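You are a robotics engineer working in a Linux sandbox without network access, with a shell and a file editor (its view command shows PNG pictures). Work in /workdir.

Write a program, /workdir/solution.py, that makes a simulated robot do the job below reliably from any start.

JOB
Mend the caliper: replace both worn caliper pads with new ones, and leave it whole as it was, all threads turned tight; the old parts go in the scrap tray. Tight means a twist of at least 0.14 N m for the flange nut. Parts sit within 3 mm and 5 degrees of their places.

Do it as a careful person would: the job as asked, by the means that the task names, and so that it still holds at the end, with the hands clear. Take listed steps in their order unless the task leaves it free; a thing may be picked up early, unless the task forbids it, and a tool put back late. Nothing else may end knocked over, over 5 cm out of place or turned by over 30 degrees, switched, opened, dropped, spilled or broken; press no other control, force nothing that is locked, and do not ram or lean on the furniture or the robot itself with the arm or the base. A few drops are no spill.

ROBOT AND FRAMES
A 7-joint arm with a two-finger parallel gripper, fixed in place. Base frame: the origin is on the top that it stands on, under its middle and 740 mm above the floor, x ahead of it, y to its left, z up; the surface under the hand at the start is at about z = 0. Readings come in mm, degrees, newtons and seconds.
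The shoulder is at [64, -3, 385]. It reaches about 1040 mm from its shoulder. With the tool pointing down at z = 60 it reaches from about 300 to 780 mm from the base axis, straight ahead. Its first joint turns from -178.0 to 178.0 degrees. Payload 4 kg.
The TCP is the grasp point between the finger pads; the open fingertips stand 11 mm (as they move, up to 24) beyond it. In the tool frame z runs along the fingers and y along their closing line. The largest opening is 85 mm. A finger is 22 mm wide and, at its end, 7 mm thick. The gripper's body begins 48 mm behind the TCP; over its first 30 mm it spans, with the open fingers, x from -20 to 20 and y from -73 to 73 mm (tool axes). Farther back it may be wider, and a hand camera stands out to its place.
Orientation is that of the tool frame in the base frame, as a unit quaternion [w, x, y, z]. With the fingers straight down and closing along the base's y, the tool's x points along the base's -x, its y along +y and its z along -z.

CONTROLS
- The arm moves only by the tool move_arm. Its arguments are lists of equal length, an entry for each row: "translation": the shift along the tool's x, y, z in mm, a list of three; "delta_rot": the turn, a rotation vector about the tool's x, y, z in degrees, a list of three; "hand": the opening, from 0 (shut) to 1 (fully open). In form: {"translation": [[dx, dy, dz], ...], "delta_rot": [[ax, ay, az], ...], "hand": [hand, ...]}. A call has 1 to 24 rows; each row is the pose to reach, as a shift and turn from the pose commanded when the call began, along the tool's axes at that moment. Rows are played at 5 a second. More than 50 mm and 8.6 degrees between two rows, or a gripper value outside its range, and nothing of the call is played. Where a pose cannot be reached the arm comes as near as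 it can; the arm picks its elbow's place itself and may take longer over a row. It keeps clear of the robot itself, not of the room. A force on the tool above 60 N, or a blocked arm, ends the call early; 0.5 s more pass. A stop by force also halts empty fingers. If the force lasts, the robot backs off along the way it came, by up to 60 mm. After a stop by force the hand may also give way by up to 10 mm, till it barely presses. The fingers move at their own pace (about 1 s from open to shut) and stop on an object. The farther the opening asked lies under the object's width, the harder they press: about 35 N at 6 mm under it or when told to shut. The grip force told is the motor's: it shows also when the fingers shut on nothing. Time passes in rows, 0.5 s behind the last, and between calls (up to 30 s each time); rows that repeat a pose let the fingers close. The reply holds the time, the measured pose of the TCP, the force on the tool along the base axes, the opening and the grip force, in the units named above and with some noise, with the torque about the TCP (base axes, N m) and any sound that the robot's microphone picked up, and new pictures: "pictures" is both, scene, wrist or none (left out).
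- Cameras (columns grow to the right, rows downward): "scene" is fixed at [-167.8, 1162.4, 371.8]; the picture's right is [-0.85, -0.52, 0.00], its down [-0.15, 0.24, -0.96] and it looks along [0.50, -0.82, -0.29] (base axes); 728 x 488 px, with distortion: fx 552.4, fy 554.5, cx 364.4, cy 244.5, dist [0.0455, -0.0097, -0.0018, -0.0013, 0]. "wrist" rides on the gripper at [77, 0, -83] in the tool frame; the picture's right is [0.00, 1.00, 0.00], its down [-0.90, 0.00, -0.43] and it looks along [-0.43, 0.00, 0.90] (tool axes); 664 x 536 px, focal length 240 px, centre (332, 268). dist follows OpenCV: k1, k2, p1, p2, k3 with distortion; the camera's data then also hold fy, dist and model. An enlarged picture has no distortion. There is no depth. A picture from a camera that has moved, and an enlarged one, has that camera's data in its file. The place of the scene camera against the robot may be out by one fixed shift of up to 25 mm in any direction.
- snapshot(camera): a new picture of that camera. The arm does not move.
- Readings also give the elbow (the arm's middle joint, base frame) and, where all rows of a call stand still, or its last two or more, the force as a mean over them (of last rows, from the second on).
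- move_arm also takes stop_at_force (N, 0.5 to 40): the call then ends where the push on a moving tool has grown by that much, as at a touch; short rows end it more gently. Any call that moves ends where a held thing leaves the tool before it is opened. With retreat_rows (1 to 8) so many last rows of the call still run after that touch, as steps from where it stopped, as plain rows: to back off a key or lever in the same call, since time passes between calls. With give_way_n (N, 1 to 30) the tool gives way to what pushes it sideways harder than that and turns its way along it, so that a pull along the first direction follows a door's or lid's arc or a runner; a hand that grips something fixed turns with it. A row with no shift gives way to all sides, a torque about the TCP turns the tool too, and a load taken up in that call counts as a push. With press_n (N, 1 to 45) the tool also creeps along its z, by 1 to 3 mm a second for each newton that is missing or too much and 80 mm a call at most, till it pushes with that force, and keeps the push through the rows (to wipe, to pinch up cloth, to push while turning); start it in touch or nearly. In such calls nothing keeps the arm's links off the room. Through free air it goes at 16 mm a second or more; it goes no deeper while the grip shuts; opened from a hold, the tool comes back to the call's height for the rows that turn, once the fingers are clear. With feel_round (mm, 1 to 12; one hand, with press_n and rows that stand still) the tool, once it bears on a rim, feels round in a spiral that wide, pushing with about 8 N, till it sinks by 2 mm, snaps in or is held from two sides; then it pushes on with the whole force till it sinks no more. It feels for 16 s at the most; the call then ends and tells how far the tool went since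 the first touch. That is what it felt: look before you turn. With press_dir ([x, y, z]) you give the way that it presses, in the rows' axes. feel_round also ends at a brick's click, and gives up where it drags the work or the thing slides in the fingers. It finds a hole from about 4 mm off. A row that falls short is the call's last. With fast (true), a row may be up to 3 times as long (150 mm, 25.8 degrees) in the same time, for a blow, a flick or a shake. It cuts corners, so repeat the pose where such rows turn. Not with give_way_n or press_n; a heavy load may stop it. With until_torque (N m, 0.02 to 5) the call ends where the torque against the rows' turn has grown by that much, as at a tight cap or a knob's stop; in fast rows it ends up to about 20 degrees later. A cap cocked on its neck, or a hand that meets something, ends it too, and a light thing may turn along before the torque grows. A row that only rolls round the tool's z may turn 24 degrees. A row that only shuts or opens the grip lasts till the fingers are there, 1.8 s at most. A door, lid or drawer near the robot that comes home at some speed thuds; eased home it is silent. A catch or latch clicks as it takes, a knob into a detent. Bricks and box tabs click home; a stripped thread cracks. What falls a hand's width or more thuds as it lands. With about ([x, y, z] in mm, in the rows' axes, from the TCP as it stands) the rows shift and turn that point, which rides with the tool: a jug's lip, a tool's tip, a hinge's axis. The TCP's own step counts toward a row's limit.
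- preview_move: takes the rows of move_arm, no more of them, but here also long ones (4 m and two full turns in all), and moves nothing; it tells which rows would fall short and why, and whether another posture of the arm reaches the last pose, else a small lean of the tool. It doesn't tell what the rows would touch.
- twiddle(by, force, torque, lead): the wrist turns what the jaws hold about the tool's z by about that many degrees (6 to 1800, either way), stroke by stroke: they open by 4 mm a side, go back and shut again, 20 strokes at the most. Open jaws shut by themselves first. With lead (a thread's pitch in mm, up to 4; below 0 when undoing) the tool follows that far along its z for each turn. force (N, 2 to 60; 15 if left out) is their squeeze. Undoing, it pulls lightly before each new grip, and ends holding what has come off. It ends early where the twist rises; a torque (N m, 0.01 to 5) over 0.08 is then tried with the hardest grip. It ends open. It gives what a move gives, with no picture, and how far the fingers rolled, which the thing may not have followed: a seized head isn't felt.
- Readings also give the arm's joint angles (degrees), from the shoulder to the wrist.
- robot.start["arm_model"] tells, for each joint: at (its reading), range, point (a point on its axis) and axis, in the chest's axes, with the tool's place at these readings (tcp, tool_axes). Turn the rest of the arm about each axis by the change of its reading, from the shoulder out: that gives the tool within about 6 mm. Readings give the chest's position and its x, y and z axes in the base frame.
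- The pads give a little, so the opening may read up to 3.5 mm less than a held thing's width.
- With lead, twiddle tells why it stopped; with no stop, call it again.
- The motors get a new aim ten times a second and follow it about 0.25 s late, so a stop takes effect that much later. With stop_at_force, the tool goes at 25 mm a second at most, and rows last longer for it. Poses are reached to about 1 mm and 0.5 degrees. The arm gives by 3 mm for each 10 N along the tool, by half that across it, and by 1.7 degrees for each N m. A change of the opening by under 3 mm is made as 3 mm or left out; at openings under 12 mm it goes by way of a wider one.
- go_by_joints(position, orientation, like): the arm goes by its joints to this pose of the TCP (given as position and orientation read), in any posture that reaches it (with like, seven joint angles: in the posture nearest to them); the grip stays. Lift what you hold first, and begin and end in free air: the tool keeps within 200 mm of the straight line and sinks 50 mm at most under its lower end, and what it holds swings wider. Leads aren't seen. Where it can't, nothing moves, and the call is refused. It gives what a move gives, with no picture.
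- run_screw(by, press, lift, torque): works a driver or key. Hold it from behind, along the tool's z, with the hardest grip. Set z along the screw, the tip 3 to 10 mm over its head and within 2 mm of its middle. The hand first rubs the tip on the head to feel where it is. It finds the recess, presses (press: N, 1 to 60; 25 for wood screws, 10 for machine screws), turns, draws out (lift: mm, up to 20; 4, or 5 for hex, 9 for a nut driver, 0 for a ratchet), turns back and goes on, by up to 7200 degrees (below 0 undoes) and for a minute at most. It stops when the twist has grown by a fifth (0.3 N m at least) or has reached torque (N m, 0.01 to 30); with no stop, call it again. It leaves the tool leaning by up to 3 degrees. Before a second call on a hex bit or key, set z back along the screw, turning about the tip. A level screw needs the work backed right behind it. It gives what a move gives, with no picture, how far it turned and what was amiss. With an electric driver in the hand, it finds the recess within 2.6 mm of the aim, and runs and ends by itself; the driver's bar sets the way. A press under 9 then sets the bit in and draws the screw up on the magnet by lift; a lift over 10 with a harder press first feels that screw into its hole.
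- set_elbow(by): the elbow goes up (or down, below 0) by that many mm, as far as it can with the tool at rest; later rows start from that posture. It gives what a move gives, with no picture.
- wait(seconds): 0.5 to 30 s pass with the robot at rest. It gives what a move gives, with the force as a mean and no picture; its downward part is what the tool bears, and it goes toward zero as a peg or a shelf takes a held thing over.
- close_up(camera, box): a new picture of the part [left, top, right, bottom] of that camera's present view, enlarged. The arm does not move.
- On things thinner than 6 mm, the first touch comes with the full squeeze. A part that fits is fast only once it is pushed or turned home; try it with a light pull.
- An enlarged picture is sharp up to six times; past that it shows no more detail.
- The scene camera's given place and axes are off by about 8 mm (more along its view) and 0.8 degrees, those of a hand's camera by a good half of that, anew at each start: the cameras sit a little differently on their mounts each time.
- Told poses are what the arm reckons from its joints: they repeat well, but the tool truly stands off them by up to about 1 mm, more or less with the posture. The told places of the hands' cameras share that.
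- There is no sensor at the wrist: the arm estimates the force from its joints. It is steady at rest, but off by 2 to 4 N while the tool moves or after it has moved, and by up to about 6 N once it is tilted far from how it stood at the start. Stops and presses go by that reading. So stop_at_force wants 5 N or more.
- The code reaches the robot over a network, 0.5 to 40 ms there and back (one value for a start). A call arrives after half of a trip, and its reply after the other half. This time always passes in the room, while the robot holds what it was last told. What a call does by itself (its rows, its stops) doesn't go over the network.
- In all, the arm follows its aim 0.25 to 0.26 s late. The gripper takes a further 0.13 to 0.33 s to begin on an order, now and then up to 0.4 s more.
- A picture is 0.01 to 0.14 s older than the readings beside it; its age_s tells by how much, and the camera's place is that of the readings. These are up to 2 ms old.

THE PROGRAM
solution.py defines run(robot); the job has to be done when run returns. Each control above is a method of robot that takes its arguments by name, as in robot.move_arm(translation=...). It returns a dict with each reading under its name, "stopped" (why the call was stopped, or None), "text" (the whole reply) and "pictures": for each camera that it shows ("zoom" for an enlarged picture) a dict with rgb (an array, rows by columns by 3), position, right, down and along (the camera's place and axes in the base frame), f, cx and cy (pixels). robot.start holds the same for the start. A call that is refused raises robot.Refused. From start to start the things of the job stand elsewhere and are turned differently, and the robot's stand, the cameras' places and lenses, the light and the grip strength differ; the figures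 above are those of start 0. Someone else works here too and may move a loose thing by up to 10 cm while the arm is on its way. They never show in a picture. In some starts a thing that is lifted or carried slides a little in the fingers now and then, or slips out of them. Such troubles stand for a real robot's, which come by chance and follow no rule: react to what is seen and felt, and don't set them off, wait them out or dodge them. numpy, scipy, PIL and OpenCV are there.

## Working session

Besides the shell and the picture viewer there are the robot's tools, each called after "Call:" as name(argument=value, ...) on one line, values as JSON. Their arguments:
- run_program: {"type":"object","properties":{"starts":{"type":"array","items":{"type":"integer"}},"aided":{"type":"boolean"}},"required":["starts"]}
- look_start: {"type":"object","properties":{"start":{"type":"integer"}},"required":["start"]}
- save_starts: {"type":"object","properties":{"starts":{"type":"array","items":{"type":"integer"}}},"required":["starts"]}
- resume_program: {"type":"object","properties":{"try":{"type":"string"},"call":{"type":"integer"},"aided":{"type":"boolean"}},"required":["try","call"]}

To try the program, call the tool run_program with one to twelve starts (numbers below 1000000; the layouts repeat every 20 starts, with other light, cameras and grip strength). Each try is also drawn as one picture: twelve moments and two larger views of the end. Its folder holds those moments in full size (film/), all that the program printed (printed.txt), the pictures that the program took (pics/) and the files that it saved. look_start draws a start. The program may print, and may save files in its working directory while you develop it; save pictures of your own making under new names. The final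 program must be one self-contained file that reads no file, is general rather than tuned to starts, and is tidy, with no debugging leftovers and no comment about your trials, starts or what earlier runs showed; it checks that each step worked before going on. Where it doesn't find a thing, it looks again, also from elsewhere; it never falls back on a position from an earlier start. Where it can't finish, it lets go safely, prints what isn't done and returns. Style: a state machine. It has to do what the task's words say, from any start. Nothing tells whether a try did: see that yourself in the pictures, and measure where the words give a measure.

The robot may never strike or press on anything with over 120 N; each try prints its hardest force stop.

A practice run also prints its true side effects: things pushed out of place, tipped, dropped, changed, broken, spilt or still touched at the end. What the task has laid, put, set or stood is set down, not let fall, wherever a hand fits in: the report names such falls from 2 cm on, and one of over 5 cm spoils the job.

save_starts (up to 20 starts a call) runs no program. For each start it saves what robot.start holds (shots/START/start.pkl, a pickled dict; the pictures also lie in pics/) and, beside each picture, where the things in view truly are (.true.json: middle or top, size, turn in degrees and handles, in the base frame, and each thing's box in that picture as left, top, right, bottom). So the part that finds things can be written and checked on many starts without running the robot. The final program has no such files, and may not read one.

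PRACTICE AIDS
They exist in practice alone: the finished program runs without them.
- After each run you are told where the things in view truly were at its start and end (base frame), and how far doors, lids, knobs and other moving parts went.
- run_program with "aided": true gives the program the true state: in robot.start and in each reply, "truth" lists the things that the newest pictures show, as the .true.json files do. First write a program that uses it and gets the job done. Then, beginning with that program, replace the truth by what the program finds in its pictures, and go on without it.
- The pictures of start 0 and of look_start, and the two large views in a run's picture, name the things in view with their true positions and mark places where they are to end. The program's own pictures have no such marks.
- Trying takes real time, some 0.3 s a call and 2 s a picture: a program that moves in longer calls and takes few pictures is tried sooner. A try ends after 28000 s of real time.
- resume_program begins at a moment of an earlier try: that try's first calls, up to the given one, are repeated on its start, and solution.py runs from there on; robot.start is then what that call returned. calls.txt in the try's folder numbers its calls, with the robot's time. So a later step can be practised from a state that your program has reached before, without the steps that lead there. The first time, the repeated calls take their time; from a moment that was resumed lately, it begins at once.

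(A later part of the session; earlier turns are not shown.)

View /tmp/m.png

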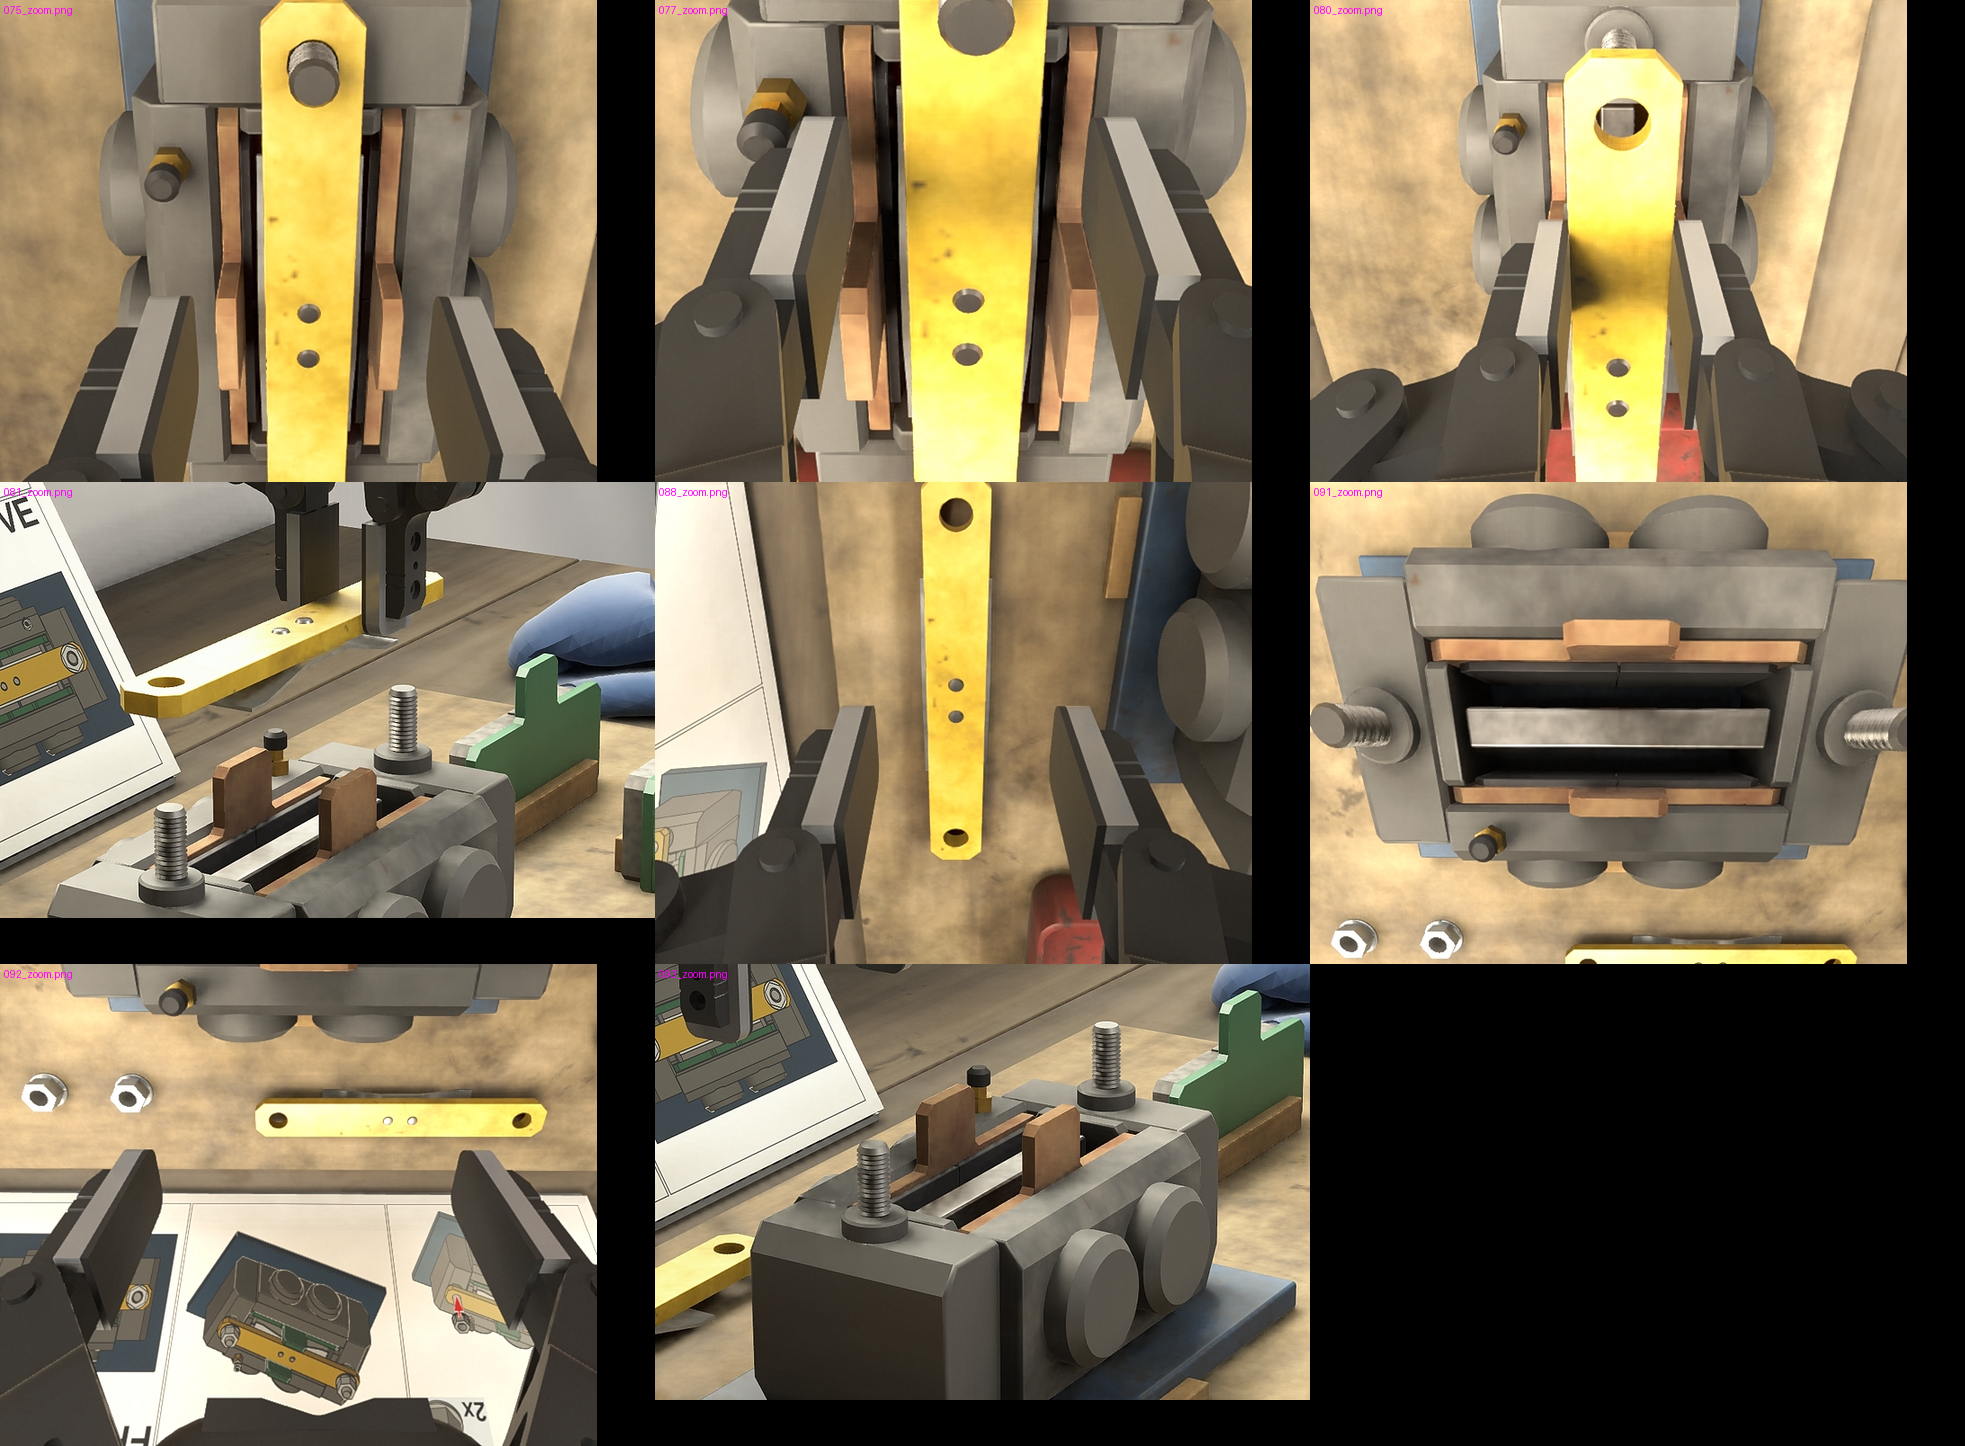

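```bash
cd /workdir; ls -l --time-style=full-iso runs/004_start0/ runs/004_start0/pics/*.png runs/004_start0/film runs/003_start0/pics/*.png| awk '{print $7,$9}' | cut -c1-8,19-; tail -22 runs/004_start0/calls.txt
```

```text
00:00:00 runs/003_start0/pics/000_scene.png
00:00:00 runs/003_start0/pics/000_wrist.png
00:00:00 runs/003_start0/pics/004_zoom.png
00:00:00 runs/003_start0/pics/010_zoom.png
00:00:00 runs/003_start0/pics/016_zoom.png
00:00:00 runs/003_start0/pics/022_zoom.png
00:00:00 runs/003_start0/pics/029_wrist.png
00:00:00 runs/003_start0/pics/030_zoom.png
00:00:00 runs/003_start0/pics/031_zoom.png
00:00:00 runs/003_start0/pics/032_wrist.png
00:00:00 runs/003_start0/pics/034_zoom.png
00:00:00 runs/003_start0/pics/037_zoom.png
00:00:00 runs/003_start0/pics/038_zoom.png
00:00:00 runs/003_start0/pics/041_zoom.png
00:00:00 runs/003_start0/pics/042_zoom.png
00:00:00 runs/003_start0/pics/045_zoom.png
00:00:00 runs/003_start0/pics/046_zoom.png
00:00:00 runs/003_start0/pics/049_zoom.png
00:00:00 runs/003_start0/pics/050_zoom.png
00:00:00 runs/004_start0/pics/051_zoom.png
00:00:00 runs/004_start0/pics/057_wrist.png
00:00:00 runs/004_start0/pics/072_wrist.png
00:00:00 runs/004_start0/pics/075_zoom.png
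00:00:00 runs/004_start0/pics/077_zoom.png
00:00:00 runs/004_start0/pics/080_zoom.png
00:00:00 runs/004_start0/pics/081_zoom.png
00:00:00 runs/004_start0/pics/087_wrist.png
00:00:00 runs/004_start0/pics/088_zoom.png
00:00:00 runs/004_start0/pics/091_zoom.png
00:00:00 runs/004_start0/pics/092_zoom.png
00:00:00 runs/004_start0/pics/093_zoom.png
 
 
 
00:00:00 calls.txt
06:17:47 film
00:00:00 film.png
06:17:29 pics
06:17:26 printed.txt
06:09:35 solution.py
 
 
 
00:00:00 00_0s.png
00:00:00 01_5s.png
00:00:00 02_17s.png
00:00:00 03_22s.png
00:00:00 04_28s.png
00:00:00 05_103s.png
00:00:00 06_173s.png
00:00:00 07_264s.png
00:00:00 08_347s.png
00:00:00 09_418s.png
00:00:00 10_513s.png
00:00:00 11_518s.png
57 494.2 s move_arm
58 495.2 s move_arm
59 496.3 s move_arm
60 498.0 s move_arm
61 498.1 s close_up
62 501.2 s move_arm
63 501.2 s close_up
64 503.4 s move_arm
65 506.7 s move_arm
66 506.7 s close_up
67 506.8 s close_up
68 508.5 s move_arm
69 509.6 s move_arm
70 511.2 s move_arm
71 512.9 s move_arm
72 513.8 s move_arm
73 513.9 s close_up
74 514.8 s move_arm
75 518.2 s move_arm
76 518.2 s close_up
77 518.2 s close_up
78 518.3 s close_up
```

View /workdir/runs/004_start0/film.png

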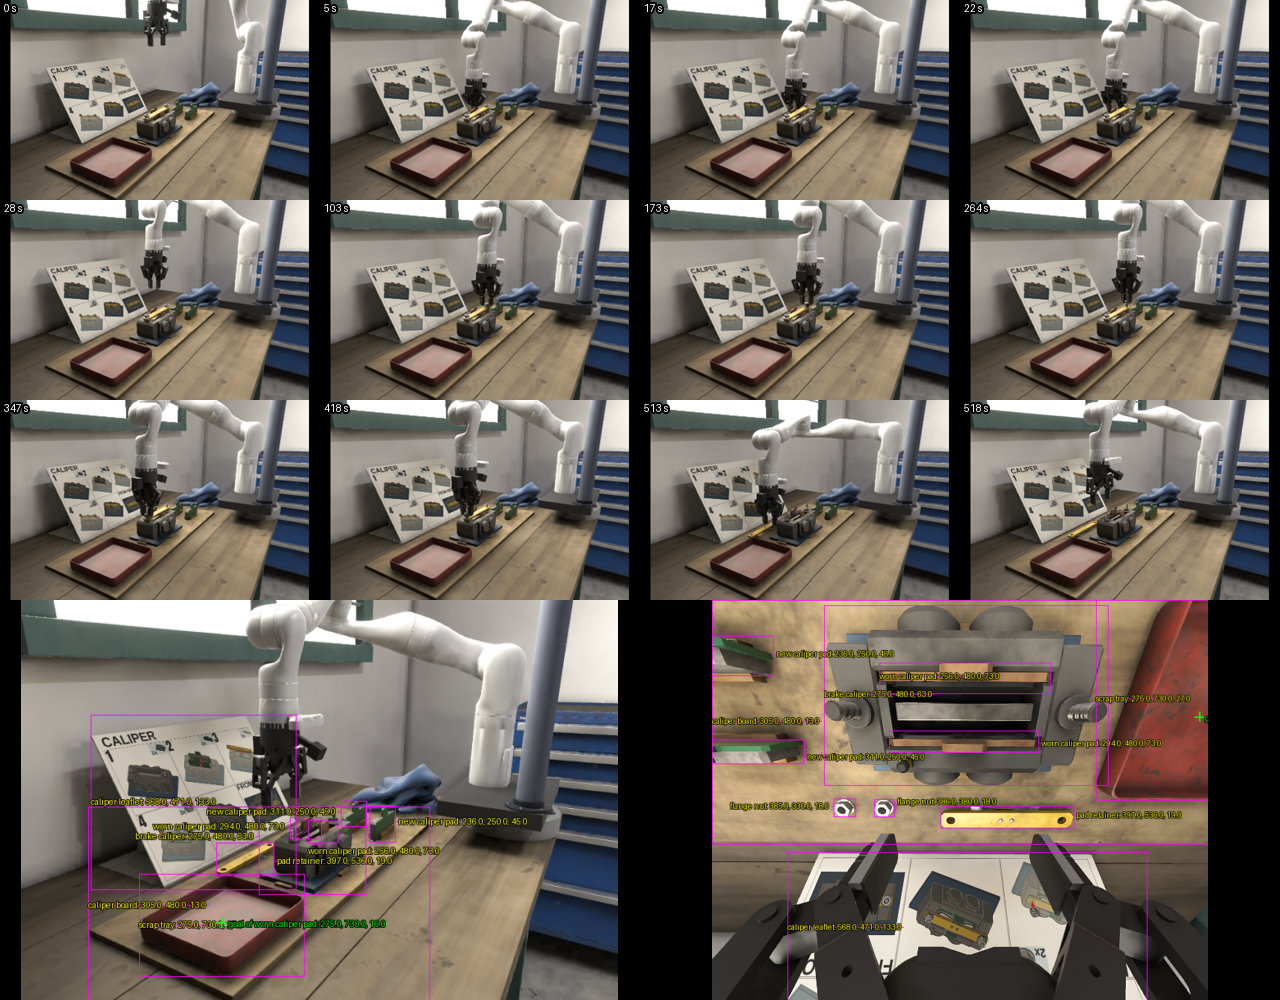

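```bash
cd /workdir; cat > dev/base.py <<'EOF'
import numpy as np, pickle, time
from scipy.spatial.transform import Rotation as Rot
from PIL import Image

def qmat(q):
    return Rot.from_quat([q[1], q[2], q[3], q[0]]).as_matrix()
DOWN = np.diag([-1., 1, -1])
def tool(a):
    return Rot.from_euler('z', a[0], degrees=True).as_matrix() @ DOWN @ Rot.from_euler('YX', [a[1], a[2]], degrees=True).as_matrix()

class Arm:
    def __init__(s, robot):
        s.r = robot; s.last = robot.start
        s.hand = s.last['finger_gap']
        s.sync()
    def sync(s):
        s.p = np.array(s.last['position'], float); R = qmat(s.last['orientation'])
        a = Rot.from_matrix(R @ DOWN).as_euler('ZYX', degrees=True)
        j = s.last['joint angles']; guess = j[6] - 180 + np.degrees(np.arctan2(s.p[1], s.p[0]-60))
        s.a = np.array([a[0] + 360 * round((guess - a[0]) / 360), a[1], -a[2]])
    def show(s, tag=''):
        l = s.last
        e = Rot.from_matrix(tool(s.a).T @ qmat(l['orientation'])).as_rotvec(degrees=True)
        print(tag, 't', l['clock'], 'p', l['position'], 'e', np.round(l['position']-s.p, 1), 'a', np.round(s.a,1), np.round(e,1), 'F', l['wrist_force'], 'T', l['ft_torque'], 'gap', l['finger_gap'], 'gf', l['gripper_force'], 'q7', l['joint angles'][6], 'el', l['elbow'][2], l['stopped'] or '', [x for x in l['text'].split('\n') if x.split(':')[0] not in KNOWN])
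    def rows(s, rows, **kw):
        R = tool(s.a)
        s.last = s.r.move_arm(translation=[list(R.T @ (p - s.p)) for p, a, h in rows], delta_rot=[list(Rot.from_matrix(R.T @ tool(a)).as_rotvec(degrees=True)) for p, a, h in rows], hand=[min(1, h / 85) for p, a, h in rows], **kw)
        s.hand = rows[-1][2]
        if s.last['stopped'] or 'press_n' in kw or 'give_way_n' in kw: s.sync()
        else: s.p, s.a = np.array(rows[-1][0], float), np.array(rows[-1][1], float)
        return s.last
    def goto(s, p=None, a=None, hand=None, step=40., astep=8., hold=0, **kw):
        p = s.p if p is None else np.array(p, float); a = s.a if a is None else np.array((list(a) + [0, 0])[:3], float)
        h = s.hand if hand is None else hand
        n = max(1, int(np.ceil(max(np.linalg.norm(p - s.p) / step, np.linalg.norm(a - s.a) / astep))))
        rows = [(s.p + (p - s.p) * (i + 1) / n, s.a + (a - s.a) * (i + 1) / n, h) for i in range(n)]
        rows += [rows[-1]] * hold
        pic = kw.pop('pictures', None)
        for i in range(0, len(rows), 24):
            if pic and i + 24 >= len(rows): kw['pictures'] = pic
            if s.rows(rows[i:i + 24], **kw)['stopped']: break
        return s.last
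KNOWN = {'clock','position','orientation','wrist_force','mean force','ft_torque','finger_gap','gripper_force','joint angles','elbow','chest position','chest axes',"joints allow a turn about the tool's z of",'stopped'}
def things(reply, name):
    return [(t.get('centre', t.get('top')), t.get('yaw'), t.get('tilt')) for t in reply.get('truth', []) if t['name'] == name]
EOF
cat > dev/e4.py <<'EOF'
def run(robot):
    a = Arm(robot); t0=time.time()
    C = np.array(things(robot.start,'scrap')[0][0]) - [0,250,16]
    V = lambda *v: C + np.array(v, float)
    def cu(box, cam='wrist', name=None):
        z = robot.close_up(camera=cam, box=box)
        if name: print('   ', name, things(z, name))
        return z
    a.goto(V(0,0,250)); a.show()
    for k,(sy,stroke) in enumerate(((-70,300),(70,240))):
        y0 = -270 if k==0 else -210
        a.goto(V(0,sy,170), [y0+120], hand=26, hold=1); a.show()
        a.goto(a=[y0], astep=23.9); a.show('rolled')
        a.goto(V(0,sy,126), step=10, hold=1); a.show('at nut')
        for i in range(3):
            d = V(0,sy,126)-a.last['position']; a.goto(a.p+d); a.show('corr')
        z = 126
        for i in range(6 if k==0 else 7):
            a.goto(hand=10); a.show('grip')
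            z += stroke/360*1.5
            a.goto(V(0,sy,z), [y0+stroke], astep=23.9); a.show('turn')
            a.goto(hand=25); 
            a.goto(a=[y0], astep=23.9 if k==0 else 25, fast=k==1); a.show('back')
        cu([232,260,432,421], name='flange nut')
        for i in range(4):
            a.last = robot.twiddle(by=-720, lead=-1.5, force=30); a.sync(); a.show('tw')
            if a.last['gripper_force']>3: break
        a.hand=10
        a.goto(V(0,sy,170), step=15); a.show()
        cu([262,280,402,393], name='flange nut')
        a.goto(V(110,-150+50*k,170), [-90]); a.goto(V(110,-150+50*k,46)); 
        a.goto(V(110,-150+50*k,30), step=2, stop_at_force=6); a.show('touch')
        a.goto(hand=32); a.goto(V(110,-150+50*k,170))
        print('real', time.time()-t0)
    a.goto(V(0,29,170), [-90], hand=31)
    a.goto(V(0,29,114.5), step=10, hold=1, stop_at_force=8); a.show('at ret')
    a.goto(hand=0); a.show('gripped')
    cu([200,150,464,363], name='pad retainer')
    a.goto(V(0,29,160), step=5, hold=3, stop_at_force=15); a.show('lifted')
    cu([200,150,464,363], name='pad retainer')
    a.last = robot.wait(seconds=5); a.show()
    cu([200,150,464,363], name='pad retainer')
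    a.goto(V(120,50,160)); a.show(); cu([200,150,464,363], name='pad retainer')
    a.goto(V(120,50,60)); a.show(); cu([200,150,464,363], name='pad retainer')
    a.goto(V(120,50,30), step=2, stop_at_force=6); a.show('touch'); cu([200,150,464,363], name='pad retainer')
    a.goto(hand=35); a.goto(V(120,50,170)); cu([200,150,464,363], name='pad retainer')
    print('real', time.time()-t0)
EOF
cat dev/base.py dev/e4.py > solution.py
```

```text
(no output)
```

Call:
run_program(starts=[0,4], aided=true)

```text
start 0: the program ran to its end; ended at 282 s after 100 calls; force stops 0; side effects: none; picture: runs/005_start0/film.png
truly, at the start (base frame, mm): pad retainer middle [275.0, 480.0, 92.0], turned -90.0 degrees; new caliper pad middle [236.0, 250.0, 45.0], turned -90.0 degrees; new caliper pad middle [311.0, 250.0, 45.0], turned -90.0 degrees; flange nut middle [275.0, 550.0, 104.0], turned -90.0 degrees; flange nut middle [275.0, 410.0, 104.0], turned -90.0 degrees; worn caliper pad middle [256.0, 480.0, 73.0], turned -90.0 degrees; worn caliper pad middle [294.0, 480.0, 73.0], turned 90.0 degrees; scrap top [275.0, 730.0, 16.0], turned -90.0 degrees; brake caliper middle [275.0, 480.0, 63.0], turned -90.0 degrees; caliper board middle [305.0, 480.0, 13.0], turned -90.0 degrees; caliper leaflet middle [568.0, 471.0, 133.0], turned -90.0 degrees
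truly, at the end (base frame, mm): pad retainer middle [396.0, 501.0, 19.0], turned -90.0 degrees; new caliper pad middle [236.0, 250.0, 45.0], turned -90.0 degrees; new caliper pad middle [311.0, 250.0, 45.0], turned -90.0 degrees; flange nut middle [385.0, 380.0, 18.0], turned -120.0 degrees; flange nut middle [385.0, 331.0, 18.0], turned -120.0 degrees; worn caliper pad middle [256.0, 480.0, 73.0], turned -90.0 degrees; worn caliper pad middle [294.0, 480.0, 73.0], turned 90.0 degrees; scrap top [275.0, 730.0, 16.0], turned -90.0 degrees; brake caliper middle [275.0, 480.0, 63.0], turned -90.0 degrees; caliper board middle [305.0, 480.0, 13.0], turned -90.0 degrees; caliper leaflet middle [568.0, 471.0, 133.0], turned -90.0 degrees; scrap tray middle [275.0, 730.0, 27.0], turned -90.0 degrees
 T [0.11, -0.19, -0.02] gap 16.7 gf 34.5 q7 167.8 el 616.0  []
    flange nut [([275.0, 550.0, 149.0], 50.0, 1), ([385.0, 331.0, 18.0], -120.0, 0)]
touch t 256.9 p [384.7, 379.8, 38.2] e [0. 0. 0.] a [-89.8  -0.3   0.2] [-0. -0.  0.] F [1.3, -1.1, -1.4] T [0.16, 0.06, 0.1] gap 16.7 gf 34.4 q7 42.5 el 622.2 stopped in row 7: the force on the tool changed by as much as was asked; the commanded pose now lies on the row's line, as far along as the tool got ["stopped in row 7: the force on the tool changed by as much as was asked; the commanded pose now lies on the row's line, as far along as the tool got"]
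real 271.741247177124
at ret t 263.9 p [275.3, 508.9, 114.8] e [ 0.3 -0.1  0.3] a [-90.   0.   0.] [-0.2  0.3 -0.1] F [0.9, 0.5, -0.2] T [-0.09, 0.01, 0.26] gap 32.0 gf 0.0 q7 25.0 el 646.9  []
gripped t 265.2 p [275.0, 508.6, 115.0] e [ 0.  -0.4  0.5] a [-90.   0.   0.] [-0.2  0.3 -0.1] F [1.8, 0.1, -0.9] T [0.02, 0.13, 0.17] gap 22.1 gf 35.1 q7 25.1 el 648.0  []
    pad retainer [([275.0, 480.0, 92.0], -90.0, 0)]
lifted t 268.4 p [275.3, 509.1, 160.5] e [0.3 0.1 0.5] a [-90.   0.   0.] [-0.1  0.4 -0.1] F [2.5, -0.4, -4.0] T [0.06, 0.16, 0.04] gap 22.1 gf 35.0 q7 24.7 el 671.0  []
    pad retainer [([275.0, 480.0, 138.0], -90.0, 0)]
 t 274.0 p [275.3, 509.1, 160.6] e [0.3 0.1 0.6] a [-90.   0.   0.] [-0.1  0.4 -0.1] F [2.5, -0.5, -4.0] T [0.08, 0.19, 0.04] gap 22.1 gf 35.2 q7 24.7 el 671.0  []
    pad retainer [([275.0, 480.0, 138.0], -90.0, 0)]
 t 275.4 p [394.9, 529.8, 159.4] e [-0.1 -0.2 -0.6] a [-90.   0.   0.] [-0.1  0.4 -0.2] F [3.0, 0.3, -5.1] T [-0.04, 0.28, 0.18] gap 22.1 gf 34.4 q7 34.3 el 620.1  []
    pad retainer [([395.0, 501.0, 137.0], -90.0, 0)]
 t 276.7 p [395.8, 529.7, 61.1] e [ 0.8 -0.3  1.1] a [-90.   0.   0.] [-0.1  0.4 -0.1] F [2.3, -0.2, -3.7] T [-0.02, 0.28, 0.18] gap 22.1 gf 34.7 q7 34.2 el 566.6  []
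    pad retainer [([396.0, 501.0, 38.0], -90.0, 0)]
touch t 279.9 p [395.5, 530.2, 42.5] e [0. 0. 0.] a [-89.9   0.4  -0.1] [ 0. -0.  0.] F [2.1, 0.2, -5.2] T [-0.05, 0.22, 0.06] gap 22.1 gf 34.3 q7 34.0 el 555.0 stopped in row 13: the force on the tool changed by as much as was asked; the commanded pose now lies on the row's line, as far along as the tool got ["stopped in row 13: the force on the tool changed by as much as was asked; the commanded pose now lies on the row's line, as far along as the tool got"]
    pad retainer [([396.0, 501.0, 19.0], -90.0, 0)]
    pad retainer [([396.0, 501.0, 19.0], -90.0, 0)]
real 292.6413414478302

start 4: the program ran to its end; ended at 283 s after 100 calls; force stops 0; side effects: none; picture: runs/005_start4/film.png
truly, at the start (base frame, mm): pad retainer middle [225.0, 530.0, 92.0], turned -90.0 degrees; new caliper pad middle [185.0, 300.0, 45.0], turned -90.0 degrees; new caliper pad middle [260.0, 300.0, 45.0], turned -90.0 degrees; flange nut middle [225.0, 600.0, 104.0], turned -90.0 degrees; flange nut middle [225.0, 460.0, 104.0], turned -90.0 degrees; worn caliper pad middle [206.0, 530.0, 73.0], turned -90.0 degrees; worn caliper pad middle [244.0, 530.0, 73.0], turned 90.0 degrees; scrap top [225.0, 780.0, 16.0], turned -90.0 degrees; brake caliper middle [225.0, 530.0, 63.0], turned -90.0 degrees; caliper board middle [255.0, 530.0, 13.0], turned -90.0 degrees; caliper leaflet middle [529.0, 534.0, 133.0], turned -89.0 degrees
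truly, at the end (base frame, mm): pad retainer middle [345.0, 551.0, 19.0], turned -90.0 degrees; new caliper pad middle [185.0, 300.0, 45.0], turned -90.0 degrees; new caliper pad middle [260.0, 300.0, 45.0], turned -90.0 degrees; flange nut middle [336.0, 430.0, 18.0], turned -120.0 degrees; flange nut middle [335.0, 380.0, 18.0], turned -120.0 degrees; worn caliper pad middle [206.0, 530.0, 73.0], turned -90.0 degrees; worn caliper pad middle [244.0, 530.0, 73.0], turned 90.0 degrees; scrap top [225.0, 780.0, 16.0], turned -90.0 degrees; brake caliper middle [225.0, 530.0, 63.0], turned -90.0 degrees; caliper board middle [255.0, 530.0, 13.0], turned -90.0 degrees; caliper leaflet middle [529.0, 534.0, 133.0], turned -89.0 degrees; scrap tray middle [225.0, 780.0, 27.0], turned -90.0 degrees
1.8] T [0.17, -0.28, 0.07] gap 16.8 gf 29.7 q7 166.8 el 603.0  []
    flange nut [([225.0, 600.0, 149.0], 50.0, 0), ([335.0, 380.0, 18.0], -120.0, 0)]
touch t 257.5 p [335.5, 430.0, 38.4] e [0. 0. 0.] a [-89.7   0.2  -0. ] [ 0.  0. -0.] F [-1.2, -0.2, 3.5] T [-0.13, -0.26, 0.16] gap 16.8 gf 30.3 q7 40.4 el 618.1 stopped in row 7: the force on the tool changed by as much as was asked; the commanded pose now lies on the row's line, as far along as the tool got ["stopped in row 7: the force on the tool changed by as much as was asked; the commanded pose now lies on the row's line, as far along as the tool got"]
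real 269.02540826797485
at ret t 264.9 p [225.2, 559.5, 114.1] e [ 0.2  0.5 -0.4] a [-90.   0.   0.] [ 0.  -0.2  0.2] F [-1.5, -2.6, 1.1] T [0.38, -0.33, 0.12] gap 32.3 gf 0.1 q7 21.8 el 626.1  []
gripped t 266.2 p [225.3, 559.8, 114.8] e [0.3 0.8 0.3] a [-90.   0.   0.] [0.  0.  0.2] F [-2.0, -1.5, 1.7] T [0.55, -0.32, -0.02] gap 22.1 gf 30.0 q7 21.9 el 627.0  []
    pad retainer [([225.0, 530.0, 92.0], -90.0, 0)]
lifted t 269.4 p [224.8, 559.5, 159.4] e [-0.2  0.5 -0.6] a [-90.   0.   0.] [0.  0.  0.2] F [1.0, -1.4, 0.9] T [0.25, 0.26, -0.08] gap 22.1 gf 29.9 q7 21.2 el 649.9  []
    pad retainer [([225.0, 530.0, 136.0], -90.0, 0)]
 t 275.0 p [224.8, 559.5, 159.4] e [-0.2  0.5 -0.6] a [-90.   0.   0.] [0.  0.  0.2] F [0.7, -1.4, 0.9] T [0.24, 0.23, -0.08] gap 22.1 gf 30.1 q7 21.2 el 649.9  []
    pad retainer [([225.0, 530.0, 136.0], -90.0, 0)]
 t 276.6 p [345.3, 581.1, 159.2] e [ 0.3  1.1 -0.8] a [-90.   0.   0.] [0.  0.  0.2] F [-1.9, -1.3, 2.3] T [0.21, -0.37, 0.01] gap 22.1 gf 29.4 q7 30.0 el 599.1  []
    pad retainer [([345.0, 551.0, 136.0], -90.0, 0)]
 t 277.9 p [345.3, 579.8, 58.9] e [ 0.3 -0.2 -1.1] a [-90.   0.   0.] [0.  0.  0.2] F [-1.1, 0.1, -0.7] T [0.06, -0.22, 0.03] gap 22.1 gf 30.0 q7 30.1 el 546.8  []
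    pad retainer [([345.0, 550.0, 36.0], -90.0, 0)]
touch t 280.8 p [344.9, 580.7, 42.5] e [0. 0. 0.] a [-90.2   0.   -0. ] [0. 0. 0.] F [-0.3, -1.0, -0.3] T [0.15, -0.02, 0.02] gap 22.1 gf 29.7 q7 31.0 el 536.2 stopped in row 12: the force on the tool changed by as much as was asked; the commanded pose now lies on the row's line, as far along as the tool got ["stopped in row 12: the force on the tool changed by as much as was asked; the commanded pose now lies on the row's line, as far along as the tool got"]
    pad retainer [([345.0, 551.0, 19.0], -90.0, 0)]
    pad retainer [([345.0, 551.0, 19.0], -90.0, 0)]
real 290.0083827972412
```

```bash
cd /workdir; cut -c1-250 runs/005_start0/printed.txt
```

```text
 t 2.1 p [275.3, 479.6, 250.7] e [ 0.3 -0.4  0.7] a [0. 0. 0.] [0. 0. 0.] F [2.0, -0.2, -2.0] T [-0.1, 0.15, 0.05] gap 85.3 gf 0.0 q7 110.3 el 719.1  []
 t 7.4 p [275.5, 409.5, 170.5] e [ 0.5 -0.5  0.5] a [-150.    0.    0.] [-0.1  0.1  0.1] F [2.2, -1.2, -1.0] T [0.04, 0.22, -0.02] gap 25.8 gf 0.0 q7 -7.4 el 704.1  []
rolled t 9.8 p [274.8, 410.4, 170.3] e [-0.2  0.4  0.3] a [-270.    0.    0.] [0.1 0.1 0.2] F [2.6, 0.4, -3.1] T [-0.1, 0.18, 0.08] gap 25.8 gf 0.1 q7 -102.6 el 614.9  []
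at nut t 11.5 p [275.2, 409.6, 126.0] e [ 0.2 -0.4  0. ] a [-270.    0.    0.] [-0.   0.2  0. ] F [2.4, -0.3, -1.4] T [0.05, 0.23, 0.03] gap 25.8 gf 0.2 q7 -99.5 el 593.2  []
corr t 12.2 p [274.6, 410.5, 126.2] e [-0.2  0.1  0.2] a [-270.    0.    0.] [-0.   0.2  0. ] F [3.0, -0.5, -2.1] T [0.11, 0.35, 0.06] gap 25.8 gf 0.0 q7 -99.7 el 593.2  []
corr t 13.0 p [275.2, 409.4, 126.0] e [ 0.  -0.5  0.2] a [-270.    0.    0.] [-0.   0.2  0. ] F [2.5, -0.4, -2.1] T [0.06, 0.21, 0.1] gap 25.8 gf 0.0 q7 -99.5 el 593.2  []
corr t 13.7 p [274.7, 410.5, 126.0] e [-0.3  0.   0.2] a [-270.    0.    0.] [-0.   0.2  0. ] F [2.4, -0.6, -2.5] T [0.11, 0.18, 0.08] gap 25.8 gf 0.0 q7 -99.7 el 593.2  []
grip t 14.9 p [275.0, 410.4, 125.9] e [ 0.  -0.1  0.1] a [-270.    0.    0.] [-0.   0.2  0. ] F [3.0, -0.6, -2.4] T [0.1, 0.16, 0.12] gap 19.7 gf 29.8 q7 -99.7 el 593.2  []
turn t 19.3 p [275.1, 410.4, 127.2] e [ 0.1  0.4 -0. ] a [30.  0.  0.] [ 0.1 -0.1 -0. ] F [-0.7, -0.2, -4.8] T [-0.11, -0.21, -0.05] gap 19.7 gf 29.1 q7 100.9 el 623.9  []
back t 25.0 p [274.6, 410.2, 127.6] e [-0.4  0.2  0.3] a [-270.    0.    0.] [ 0.2 -0.1 -0.1] F [2.6, 0.5, -2.9] T [-0.21, 0.18, 0.02] gap 24.5 gf 0.1 q7 -102.2 el 614.0  []
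grip t 26.1 p [274.7, 410.5, 127.3] e [-0.3  0.5  0. ] a [-270.    0.    0.] [ 0.3  0.  -0.1] F [2.7, 0.8, -3.1] T [-0.22, 0.26, 0.01] gap 19.7 gf 32.3 q7 -102.2 el 612.9  []
turn t 30.6 p [275.3, 410.1, 128.5] e [0.3 0.1 0. ] a [30.  0.  0.] [ 0.1 -0.1 -0.1] F [0.4, -1.0, -3.0] T [0.06, 0.01, -0.05] gap 19.7 gf 32.4 q7 99.4 el 615.1  []
back t 36.0 p [274.6, 410.4, 129.3] e [-0.4  0.4  0.8] a [-270.    0.    0.] [-0.1 -0.1  0.2] F [3.2, -0.1, -2.3] T [-0.05, 0.28, -0.03] gap 25.5 gf 0.1 q7 -104.1 el 623.9  []
grip t 37.1 p [274.7, 410.2, 128.9] e [-0.3  0.2  0.4] a [-270.    0.    0.] [-0.2 -0.   0.2] F [3.4, 0.2, -2.1] T [-0.01, 0.14, -0.06] gap 19.7 gf 28.0 q7 -104.1 el 623.9  []
turn t 41.6 p [275.2, 410.2, 130.1] e [0.2 0.2 0.3] a [30.  0.  0.] [ 0.3 -0.1 -0.3] F [0.5, 0.1, -0.5] T [-0.04, 0.07, -0.06] gap 19.7 gf 27.7 q7 99.7 el 615.0  []
back t 47.5 p [275.2, 410.0, 130.1] e [0.2 0.  0.3] a [-270.    0.    0.] [ 0.1 -0.2  0. ] F [2.6, 0.9, -2.7] T [-0.25, 0.16, 0.05] gap 25.5 gf 0.1 q7 -103.5 el 624.1  []
grip t 48.8 p [274.9, 410.0, 129.7] e [-0.1  0.  -0.1] a [-270.    0.    0.] [ 0.  -0.3 -0.2] F [2.5, 0.8, -2.3] T [-0.18, 0.18, 0.09] gap 19.7 gf 31.8 q7 -103.5 el 624.8  []
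turn t 53.3 p [274.9, 409.8, 130.9] e [-0.1 -0.2 -0.1] a [30.  0.  0.] [0.1 0.  0.1] F [1.4, -1.7, -1.9] T [0.05, 0.19, 0.04] gap 19.0 gf 31.6 q7 99.5 el 617.0  []
back t 59.0 p [274.5, 410.0, 130.8] e [-0.5  0.  -0.2] a [-270.    0.    0.] [ 0.1  0.1 -0.2] F [1.1, -0.2, -0.4] T [0.12, -0.06, -0.04] gap 25.2 gf 0.1 q7 -104.4 el 626.0  []
grip t 60.2 p [274.9, 409.8, 130.7] e [-0.1 -0.2 -0.3] a [-270.    0.    0.] [ 0.2  0.1 -0.2] F [1.8, -0.5, -0.7] T [0.1, -0.13, -0.02] gap 19.0 gf 28.4 q7 -104.3 el 626.0  []
turn t 64.6 p [274.5, 409.6, 131.6] e [-0.5 -0.4 -0.7] a [30.  0.  0.] [ 0.1  0.1 -0.3] F [1.2, -2.1, -5.5] T [0.27, 0.11, 0.01] gap 16.7 gf 34.4 q7 99.9 el 616.2  []
back t 70.6 p [274.9, 409.5, 132.7] e [-0.1 -0.5  0.4] a [-270.    0.    0.] [ 0.1 -0.2  0. ] F [3.0, 0.0, -2.5] T [-0.19, 0.35, -0.07] gap 25.2 gf 0.0 q7 -103.9 el 626.9  []
grip t 72.4 p [274.9, 409.7, 132.6] e [-0.1 -0.3  0.3] a [-270.    0.    0.] [ 0.1 -0.2  0. ] F [3.5, 0.6, -1.5] T [-0.19, 0.41, -0.04] gap 16.7 gf 34.6 q7 -104.0 el 626.8  []
turn t 76.8 p [275.1, 409.9, 134.1] e [ 0.1 -0.1  0.6] a [30.  0.  0.] [-0.1  0.1 -0.1] F [0.2, -3.5, -2.4] T [0.36, -0.15, 0.03] gap 16.7 gf 35.0 q7 100.2 el 618.9  []
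back t 82.3 p [275.5, 409.9, 133.7] e [ 0.5 -0.1  0.2] a [-270.    0.    0.] [ 0.  -0.2  0.3] F [1.4, -1.2, -1.2] T [0.1, 0.01, 0.0] gap 25.2 gf 0.1 q7 -104.2 el 627.0  []
    flange nut [([275.0, 550.0, 104.0], -90.0, 0), ([275.0, 410.0, 112.0], -120.0, 0)]
tw t 111.0 p [275.0, 409.8, 140.5] e [0. 0. 0.] a [39.7 -0.1 -0.2] [ 0. -0.  0.] F [2.8, 0.2, -2.9] T [0.12, 0.3, -0.06] gap 16.7 gf 34.9 q7 125.2 el 675.1 it has come off its thread and is still held ['fingers rolled: -490.0', 'strokes: 3']
 t 111.9 p [274.8, 410.2, 170.0] e [-0.2  0.2  0. ] a [39.7 -0.1 -0.2] [ 0.  -0.   0.1] F [2.9, -1.4, -2.7] T [0.15, 0.13, 0.0] gap 16.7 gf 35.0 q7 127.0 el 689.1  []
    flange nut [([275.0, 550.0, 104.0], -90.0, 0), ([275.0, 410.0, 148.0], 10.0, 0)]
touch t 119.0 p [385.2, 330.6, 39.5] e [0. 0. 0.] a [-89.9   0.    0.2] [-0.  0. -0.] F [1.1, -2.7, -1.9] T [0.3, 0.13, 0.24] gap 16.7 gf 35.2 q7 39.7 el 636.3 stopped in row 6: the force on the tool changed by as much as was asked; the commanded pos
real 122.5116081237793
 t 123.6 p [274.5, 550.0, 169.5] e [-0.5  0.  -0.5] a [-90.   0.   0.] [ 0.   0.  -0.1] F [2.3, -0.3, -0.8] T [0.06, 0.17, 0.04] gap 25.8 gf 0.1 q7 19.5 el 650.0  []
rolled t 125.7 p [274.4, 550.2, 170.2] e [-0.6  0.2  0.2] a [-210.    0.    0.] [ 0.1 -0.   0.1] F [2.8, -0.5, -2.2] T [0.03, 0.36, 0.06] gap 25.8 gf 0.0 q7 -61.2 el 542.0  []
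at nut t 127.4 p [275.0, 549.6, 125.4] e [ 0.  -0.4 -0.6] a [-210.    0.    0.] [-0.  -0.1 -0.1] F [1.1, 1.3, -0.2] T [-0.25, -0.01, -0.05] gap 25.8 gf 0.0 q7 -59.8 el 519.9  []
corr t 128.2 p [274.9, 549.7, 125.7] e [-0.1 -0.7 -0.9] a [-210.    0.    0.] [-0.  -0.1 -0.1] F [1.1, 1.3, -0.2] T [-0.26, 0.0, -0.06] gap 25.8 gf 0.1 q7 -59.8 el 521.1  []
corr t 128.9 p [274.4, 550.7, 126.7] e [-0.7  0.  -0.2] a [-210.    0.    0.] [-0.  -0.1 -0.1] F [0.6, 1.1, -0.7] T [-0.23, -0.02, -0.08] gap 25.8 gf 0.0 q7 -60.0 el 521.2  []
corr t 129.6 p [275.1, 549.7, 125.4] e [-0.6 -0.3 -0.8] a [-210.    0.    0.] [-0.  -0.1 -0.1] F [0.4, 1.7, -1.1] T [-0.39, 0.05, -0.05] gap 25.8 gf 0.0 q7 -59.8 el 521.1  []
grip t 131.0 p [275.6, 549.5, 125.3] e [-0.1 -0.5 -0.9] a [-210.    0.    0.] [-0.1 -0.1 -0.1] F [0.3, 1.1, -1.3] T [-0.34, 0.06, -0.12] gap 19.7 gf 29.7 q7 -59.9 el 521.1  []
turn t 134.8 p [274.6, 549.5, 126.5] e [-0.4 -0.5 -0.5] a [30.  0.  0.] [ 0.1  0.1 -0.1] F [-0.3, -2.6, -1.6] T [0.26, 0.12, -0.03] gap 19.7 gf 29.5 q7 111.1 el 569.1  []
back t 140.1 p [275.1, 549.7, 126.5] e [ 0.1 -0.3 -0.5] a [-210.    0.    0.] [0.1 0.3 0.4] F [1.4, 0.1, -0.8] T [0.23, 0.09, 0.07] gap 24.5 gf 0.1 q7 -67.0 el 570.0  []
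grip t 141.3 p [274.7, 549.7, 126.3] e [-0.3 -0.3 -0.7] a [-210.    0.    0.] [-0.   0.4 -0.1] F [1.2, -1.2, 0.0] T [0.37, 0.09, 0.12] gap 19.7 gf 32.4 q7 -66.7 el 571.1  []
turn t 145.2 p [275.2, 550.0, 127.4] e [ 0.2  0.  -0.6] a [30.  0.  0.] [ 0.2 -0.2 -0.1] F [0.4, -0.8, -2.0] T [0.2, -0.01, 0.14] gap 19.7 gf 32.8 q7 110.6 el 570.0  []
back t 150.7 p [275.0, 549.8, 127.5] e [ 0.  -0.2 -0.5] a [-210.    0.    0.] [0.  0.5 0. ] F [2.2, -1.3, -2.7] T [0.14, 0.19, 0.04] gap 25.5 gf 0.1 q7 -66.9 el 570.8  []
grip t 152.0 p [275.2, 549.6, 127.4] e [ 0.2 -0.4 -0.6] a [-210.    0.    0.] [0.3 0.1 0. ] F [1.5, -0.9, -3.0] T [0.04, 0.15, 0.11] gap 19.7 gf 27.8 q7 -66.4 el 572.9  []
turn t 156.0 p [274.5, 549.7, 128.1] e [-0.5 -0.3 -0.9] a [30.  0.  0.] [ 0.1 -0.4 -0. ] F [-0.2, -2.6, -2.4] T [0.26, -0.07, 0.02] gap 19.7 gf 28.3 q7 110.1 el 571.0  []
back t 161.2 p [274.4, 550.1, 128.5] e [-0.6  0.1 -0.5] a [-210.    0.    0.] [0.2 0.2 0.2] F [1.5, -0.9, -2.0] T [0.2, 0.02, -0.02] gap 24.5 gf 0.1 q7 -67.7 el 577.0  []
grip t 162.6 p [274.3, 550.1, 128.1] e [-0.7  0.1 -0.9] a [-210.    0.    0.] [0.1 0.2 0.1] F [1.6, -0.4, -2.2] T [0.11, 0.01, 0.0] gap 19.7 gf 32.1 q7 -67.7 el 577.0  []
turn t 166.4 p [275.5, 550.3, 129.3] e [ 0.5  0.3 -0.7] a [30.  0.  0.] [ 0.1 -0.3 -0.3] F [2.3, -1.2, -0.8] T [-0.03, 0.13, 0.06] gap 19.7 gf 32.5 q7 109.0 el 562.0  []
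back t 171.8 p [274.8, 549.9, 130.0] e [-0.2 -0.1  0. ] a [-210.    0.    0.] [0.3 0.1 0.3] F [2.6, 0.3, 0.7] T [-0.14, 0.16, 0.08] gap 25.5 gf 0.0 q7 -66.8 el 573.0  []
grip t 172.9 p [274.9, 549.7, 129.3] e [-0.1 -0.3 -0.7] a [-210.    0.    0.] [0.1 0.1 0.3] F [4.7, 0.7, 0.3] T [-0.09, 0.35, 0.09] gap 19.7 gf 28.3 q7 -66.9 el 573.0  []
turn t 176.8 p [275.0, 549.9, 130.3] e [ 0.  -0.1 -0.7] a [30.  0.  0.] [ 0.1 -0.3 -0. ] F [2.6, -0.6, -4.2] T [-0.25, 0.37, 0.04] gap 19.7 gf 28.2 q7 110.2 el 571.0  []
back t 181.9 p [274.6, 549.7, 130.7] e [-0.4 -0.3 -0.3] a [-210.    0.    0.] [0.1 0.1 0.5] F [1.6, -0.5, -3.2] T [0.06, 0.06, 0.1] gap 25.5 gf 0.1 q7 -68.7 el 582.0  []
grip t 183.2 p [274.7, 550.0, 130.4] e [-0.3  0.  -0.6] a [-210.    0.    0.] [0.3 0.1 0. ] F [2.7, 0.4, -3.0] T [0.01, 0.1, 0.08] gap 19.7 gf 28.0 q7 -68.4 el 582.1  []
turn t 187.2 p [274.6, 549.8, 131.1] e [-0.4 -0.2 -0.9] a [30.  0.  0.] [ 0.1 -0.4 -0.1] F [2.6, -2.5, -3.6] T [0.26, 0.33, 0.09] gap 16.7 gf 35.2 q7 111.0 el 576.1  []
back t 192.2 p [274.2, 550.0, 131.2] e [-0.8  0.  -0.8] a [-210.    0.    0.] [0.3 0.1 0. ] F [3.2, -0.1, -2.6] T [0.05, 0.31, 0.07] gap 25.2 gf 0.1 q7 -65.4 el 566.9  []
grip t 194.2 p [274.7, 549.9, 131.4] e [-0.3 -0.1 -0.6] a [-210.    0.    0.] [ 0.3  0.1 -0.1] F [3.6, 1.0, -0.8] T [-0.15, 0.3, 0.02] gap 16.7 gf 35.0 q7 -65.3 el 566.9  []
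turn t 198.1 p [274.9, 549.7, 132.6] e [-0.1 -0.3 -0.4] a [30.  0.  0.] [-0.1 -0.3 -0. ] F [1.9, -1.6, -1.3] T [0.18, 0.19, -0.08] gap 16.7 gf 35.1 q7 111.2 el 576.0  []
back t 203.2 p [274.4, 551.0, 132.5] e [-0.6  1.  -0.5] a [-210.    0.    0.] [ 0.2 -0.1  0.3] F [3.1, -0.3, -1.4] T [-0.07, 0.3, 0.06] gap 25.2 gf 0.0 q7 -65.9 el 568.0  []
    flange nut [([275.0, 550.0, 111.0], 120.0, 0), ([385.0, 331.0, 18.0], -120.0, 0)]
tw t 247.6 p [275.3, 549.6, 140.0] e [0. 0. 0.] a [80.  -0.3 -0. ] [0. 0. 0.] F [2.6, 0.1, -1.2] T [-0.08, 0.14, 0.07] gap 16.7 gf 34.7 q7 167.0 el 602.0 it has come off its thread and is still held ['fingers rolled: -650.0', 'strokes: 4']
 t 248.7 p [274.5, 549.9, 170.3] e [-0.5 -0.1  0.3] a [80.  -0.3 -0. ] [0. 0. 0.] F [0.3, -0.7, -4.2] T [0.11, -0.19, -0.02] gap 16.7 gf 34.5 q7 167.8 el 616.0  []
    flange nut [([275.0, 550.0, 149.0], 50.0, 1), ([385.0, 331.0, 18.0], -120.0, 0)]
touch t 256.9 p [384.7, 379.8, 38.2] e [0. 0. 0.] a [-89.8  -0.3   0.2] [-0. -0.  0.] F [1.3, -1.1, -1.4] T [0.16, 0.06, 0.1] gap 16.7 gf 34.4 q7 42.5 el 622.2 stopped in row 7: the force on the tool changed by as much as was asked; the commanded pos
real 271.741247177124
at ret t 263.9 p [275.3, 508.9, 114.8] e [ 0.3 -0.1  0.3] a [-90.   0.   0.] [-0.2  0.3 -0.1] F [0.9, 0.5, -0.2] T [-0.09, 0.01, 0.26] gap 32.0 gf 0.0 q7 25.0 el 646.9  []
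gripped t 265.2 p [275.0, 508.6, 115.0] e [ 0.  -0.4  0.5] a [-90.   0.   0.] [-0.2  0.3 -0.1] F [1.8, 0.1, -0.9] T [0.02, 0.13, 0.17] gap 22.1 gf 35.1 q7 25.1 el 648.0  []
    pad retainer [([275.0, 480.0, 92.0], -90.0, 0)]
lifted t 268.4 p [275.3, 509.1, 160.5] e [0.3 0.1 0.5] a [-90.   0.   0.] [-0.1  0.4 -0.1] F [2.5, -0.4, -4.0] T [0.06, 0.16, 0.04] gap 22.1 gf 35.0 q7 24.7 el 671.0  []
    pad retainer [([275.0, 480.0, 138.0], -90.0, 0)]
 t 274.0 p [275.3, 509.1, 160.6] e [0.3 0.1 0.6] a [-90.   0.   0.] [-0.1  0.4 -0.1] F [2.5, -0.5, -4.0] T [0.08, 0.19, 0.04] gap 22.1 gf 35.2 q7 24.7 el 671.0  []
    pad retainer [([275.0, 480.0, 138.0], -90.0, 0)]
 t 275.4 p [394.9, 529.8, 159.4] e [-0.1 -0.2 -0.6] a [-90.   0.   0.] [-0.1  0.4 -0.2] F [3.0, 0.3, -5.1] T [-0.04, 0.28, 0.18] gap 22.1 gf 34.4 q7 34.3 el 620.1  []
    pad retainer [([395.0, 501.0, 137.0], -90.0, 0)]
 t 276.7 p [395.8, 529.7, 61.1] e [ 0.8 -0.3  1.1] a [-90.   0.   0.] [-0.1  0.4 -0.1] F [2.3, -0.2, -3.7] T [-0.02, 0.28, 0.18] gap 22.1 gf 34.7 q7 34.2 el 566.6  []
    pad retainer [([396.0, 501.0, 38.0], -90.0, 0)]
touch t 279.9 p [395.5, 530.2, 42.5] e [0. 0. 0.] a [-89.9   0.4  -0.1] [ 0. -0.  0.] F [2.1, 0.2, -5.2] T [-0.05, 0.22, 0.06] gap 22.1 gf 34.3 q7 34.0 el 555.0 stopped in row 13: the force on the tool changed by as much as was asked; the commanded p
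    pad retainer [([396.0, 501.0, 19.0], -90.0, 0)]
    pad retainer [([396.0, 501.0, 19.0], -90.0, 0)]
real 292.6413414478302
```

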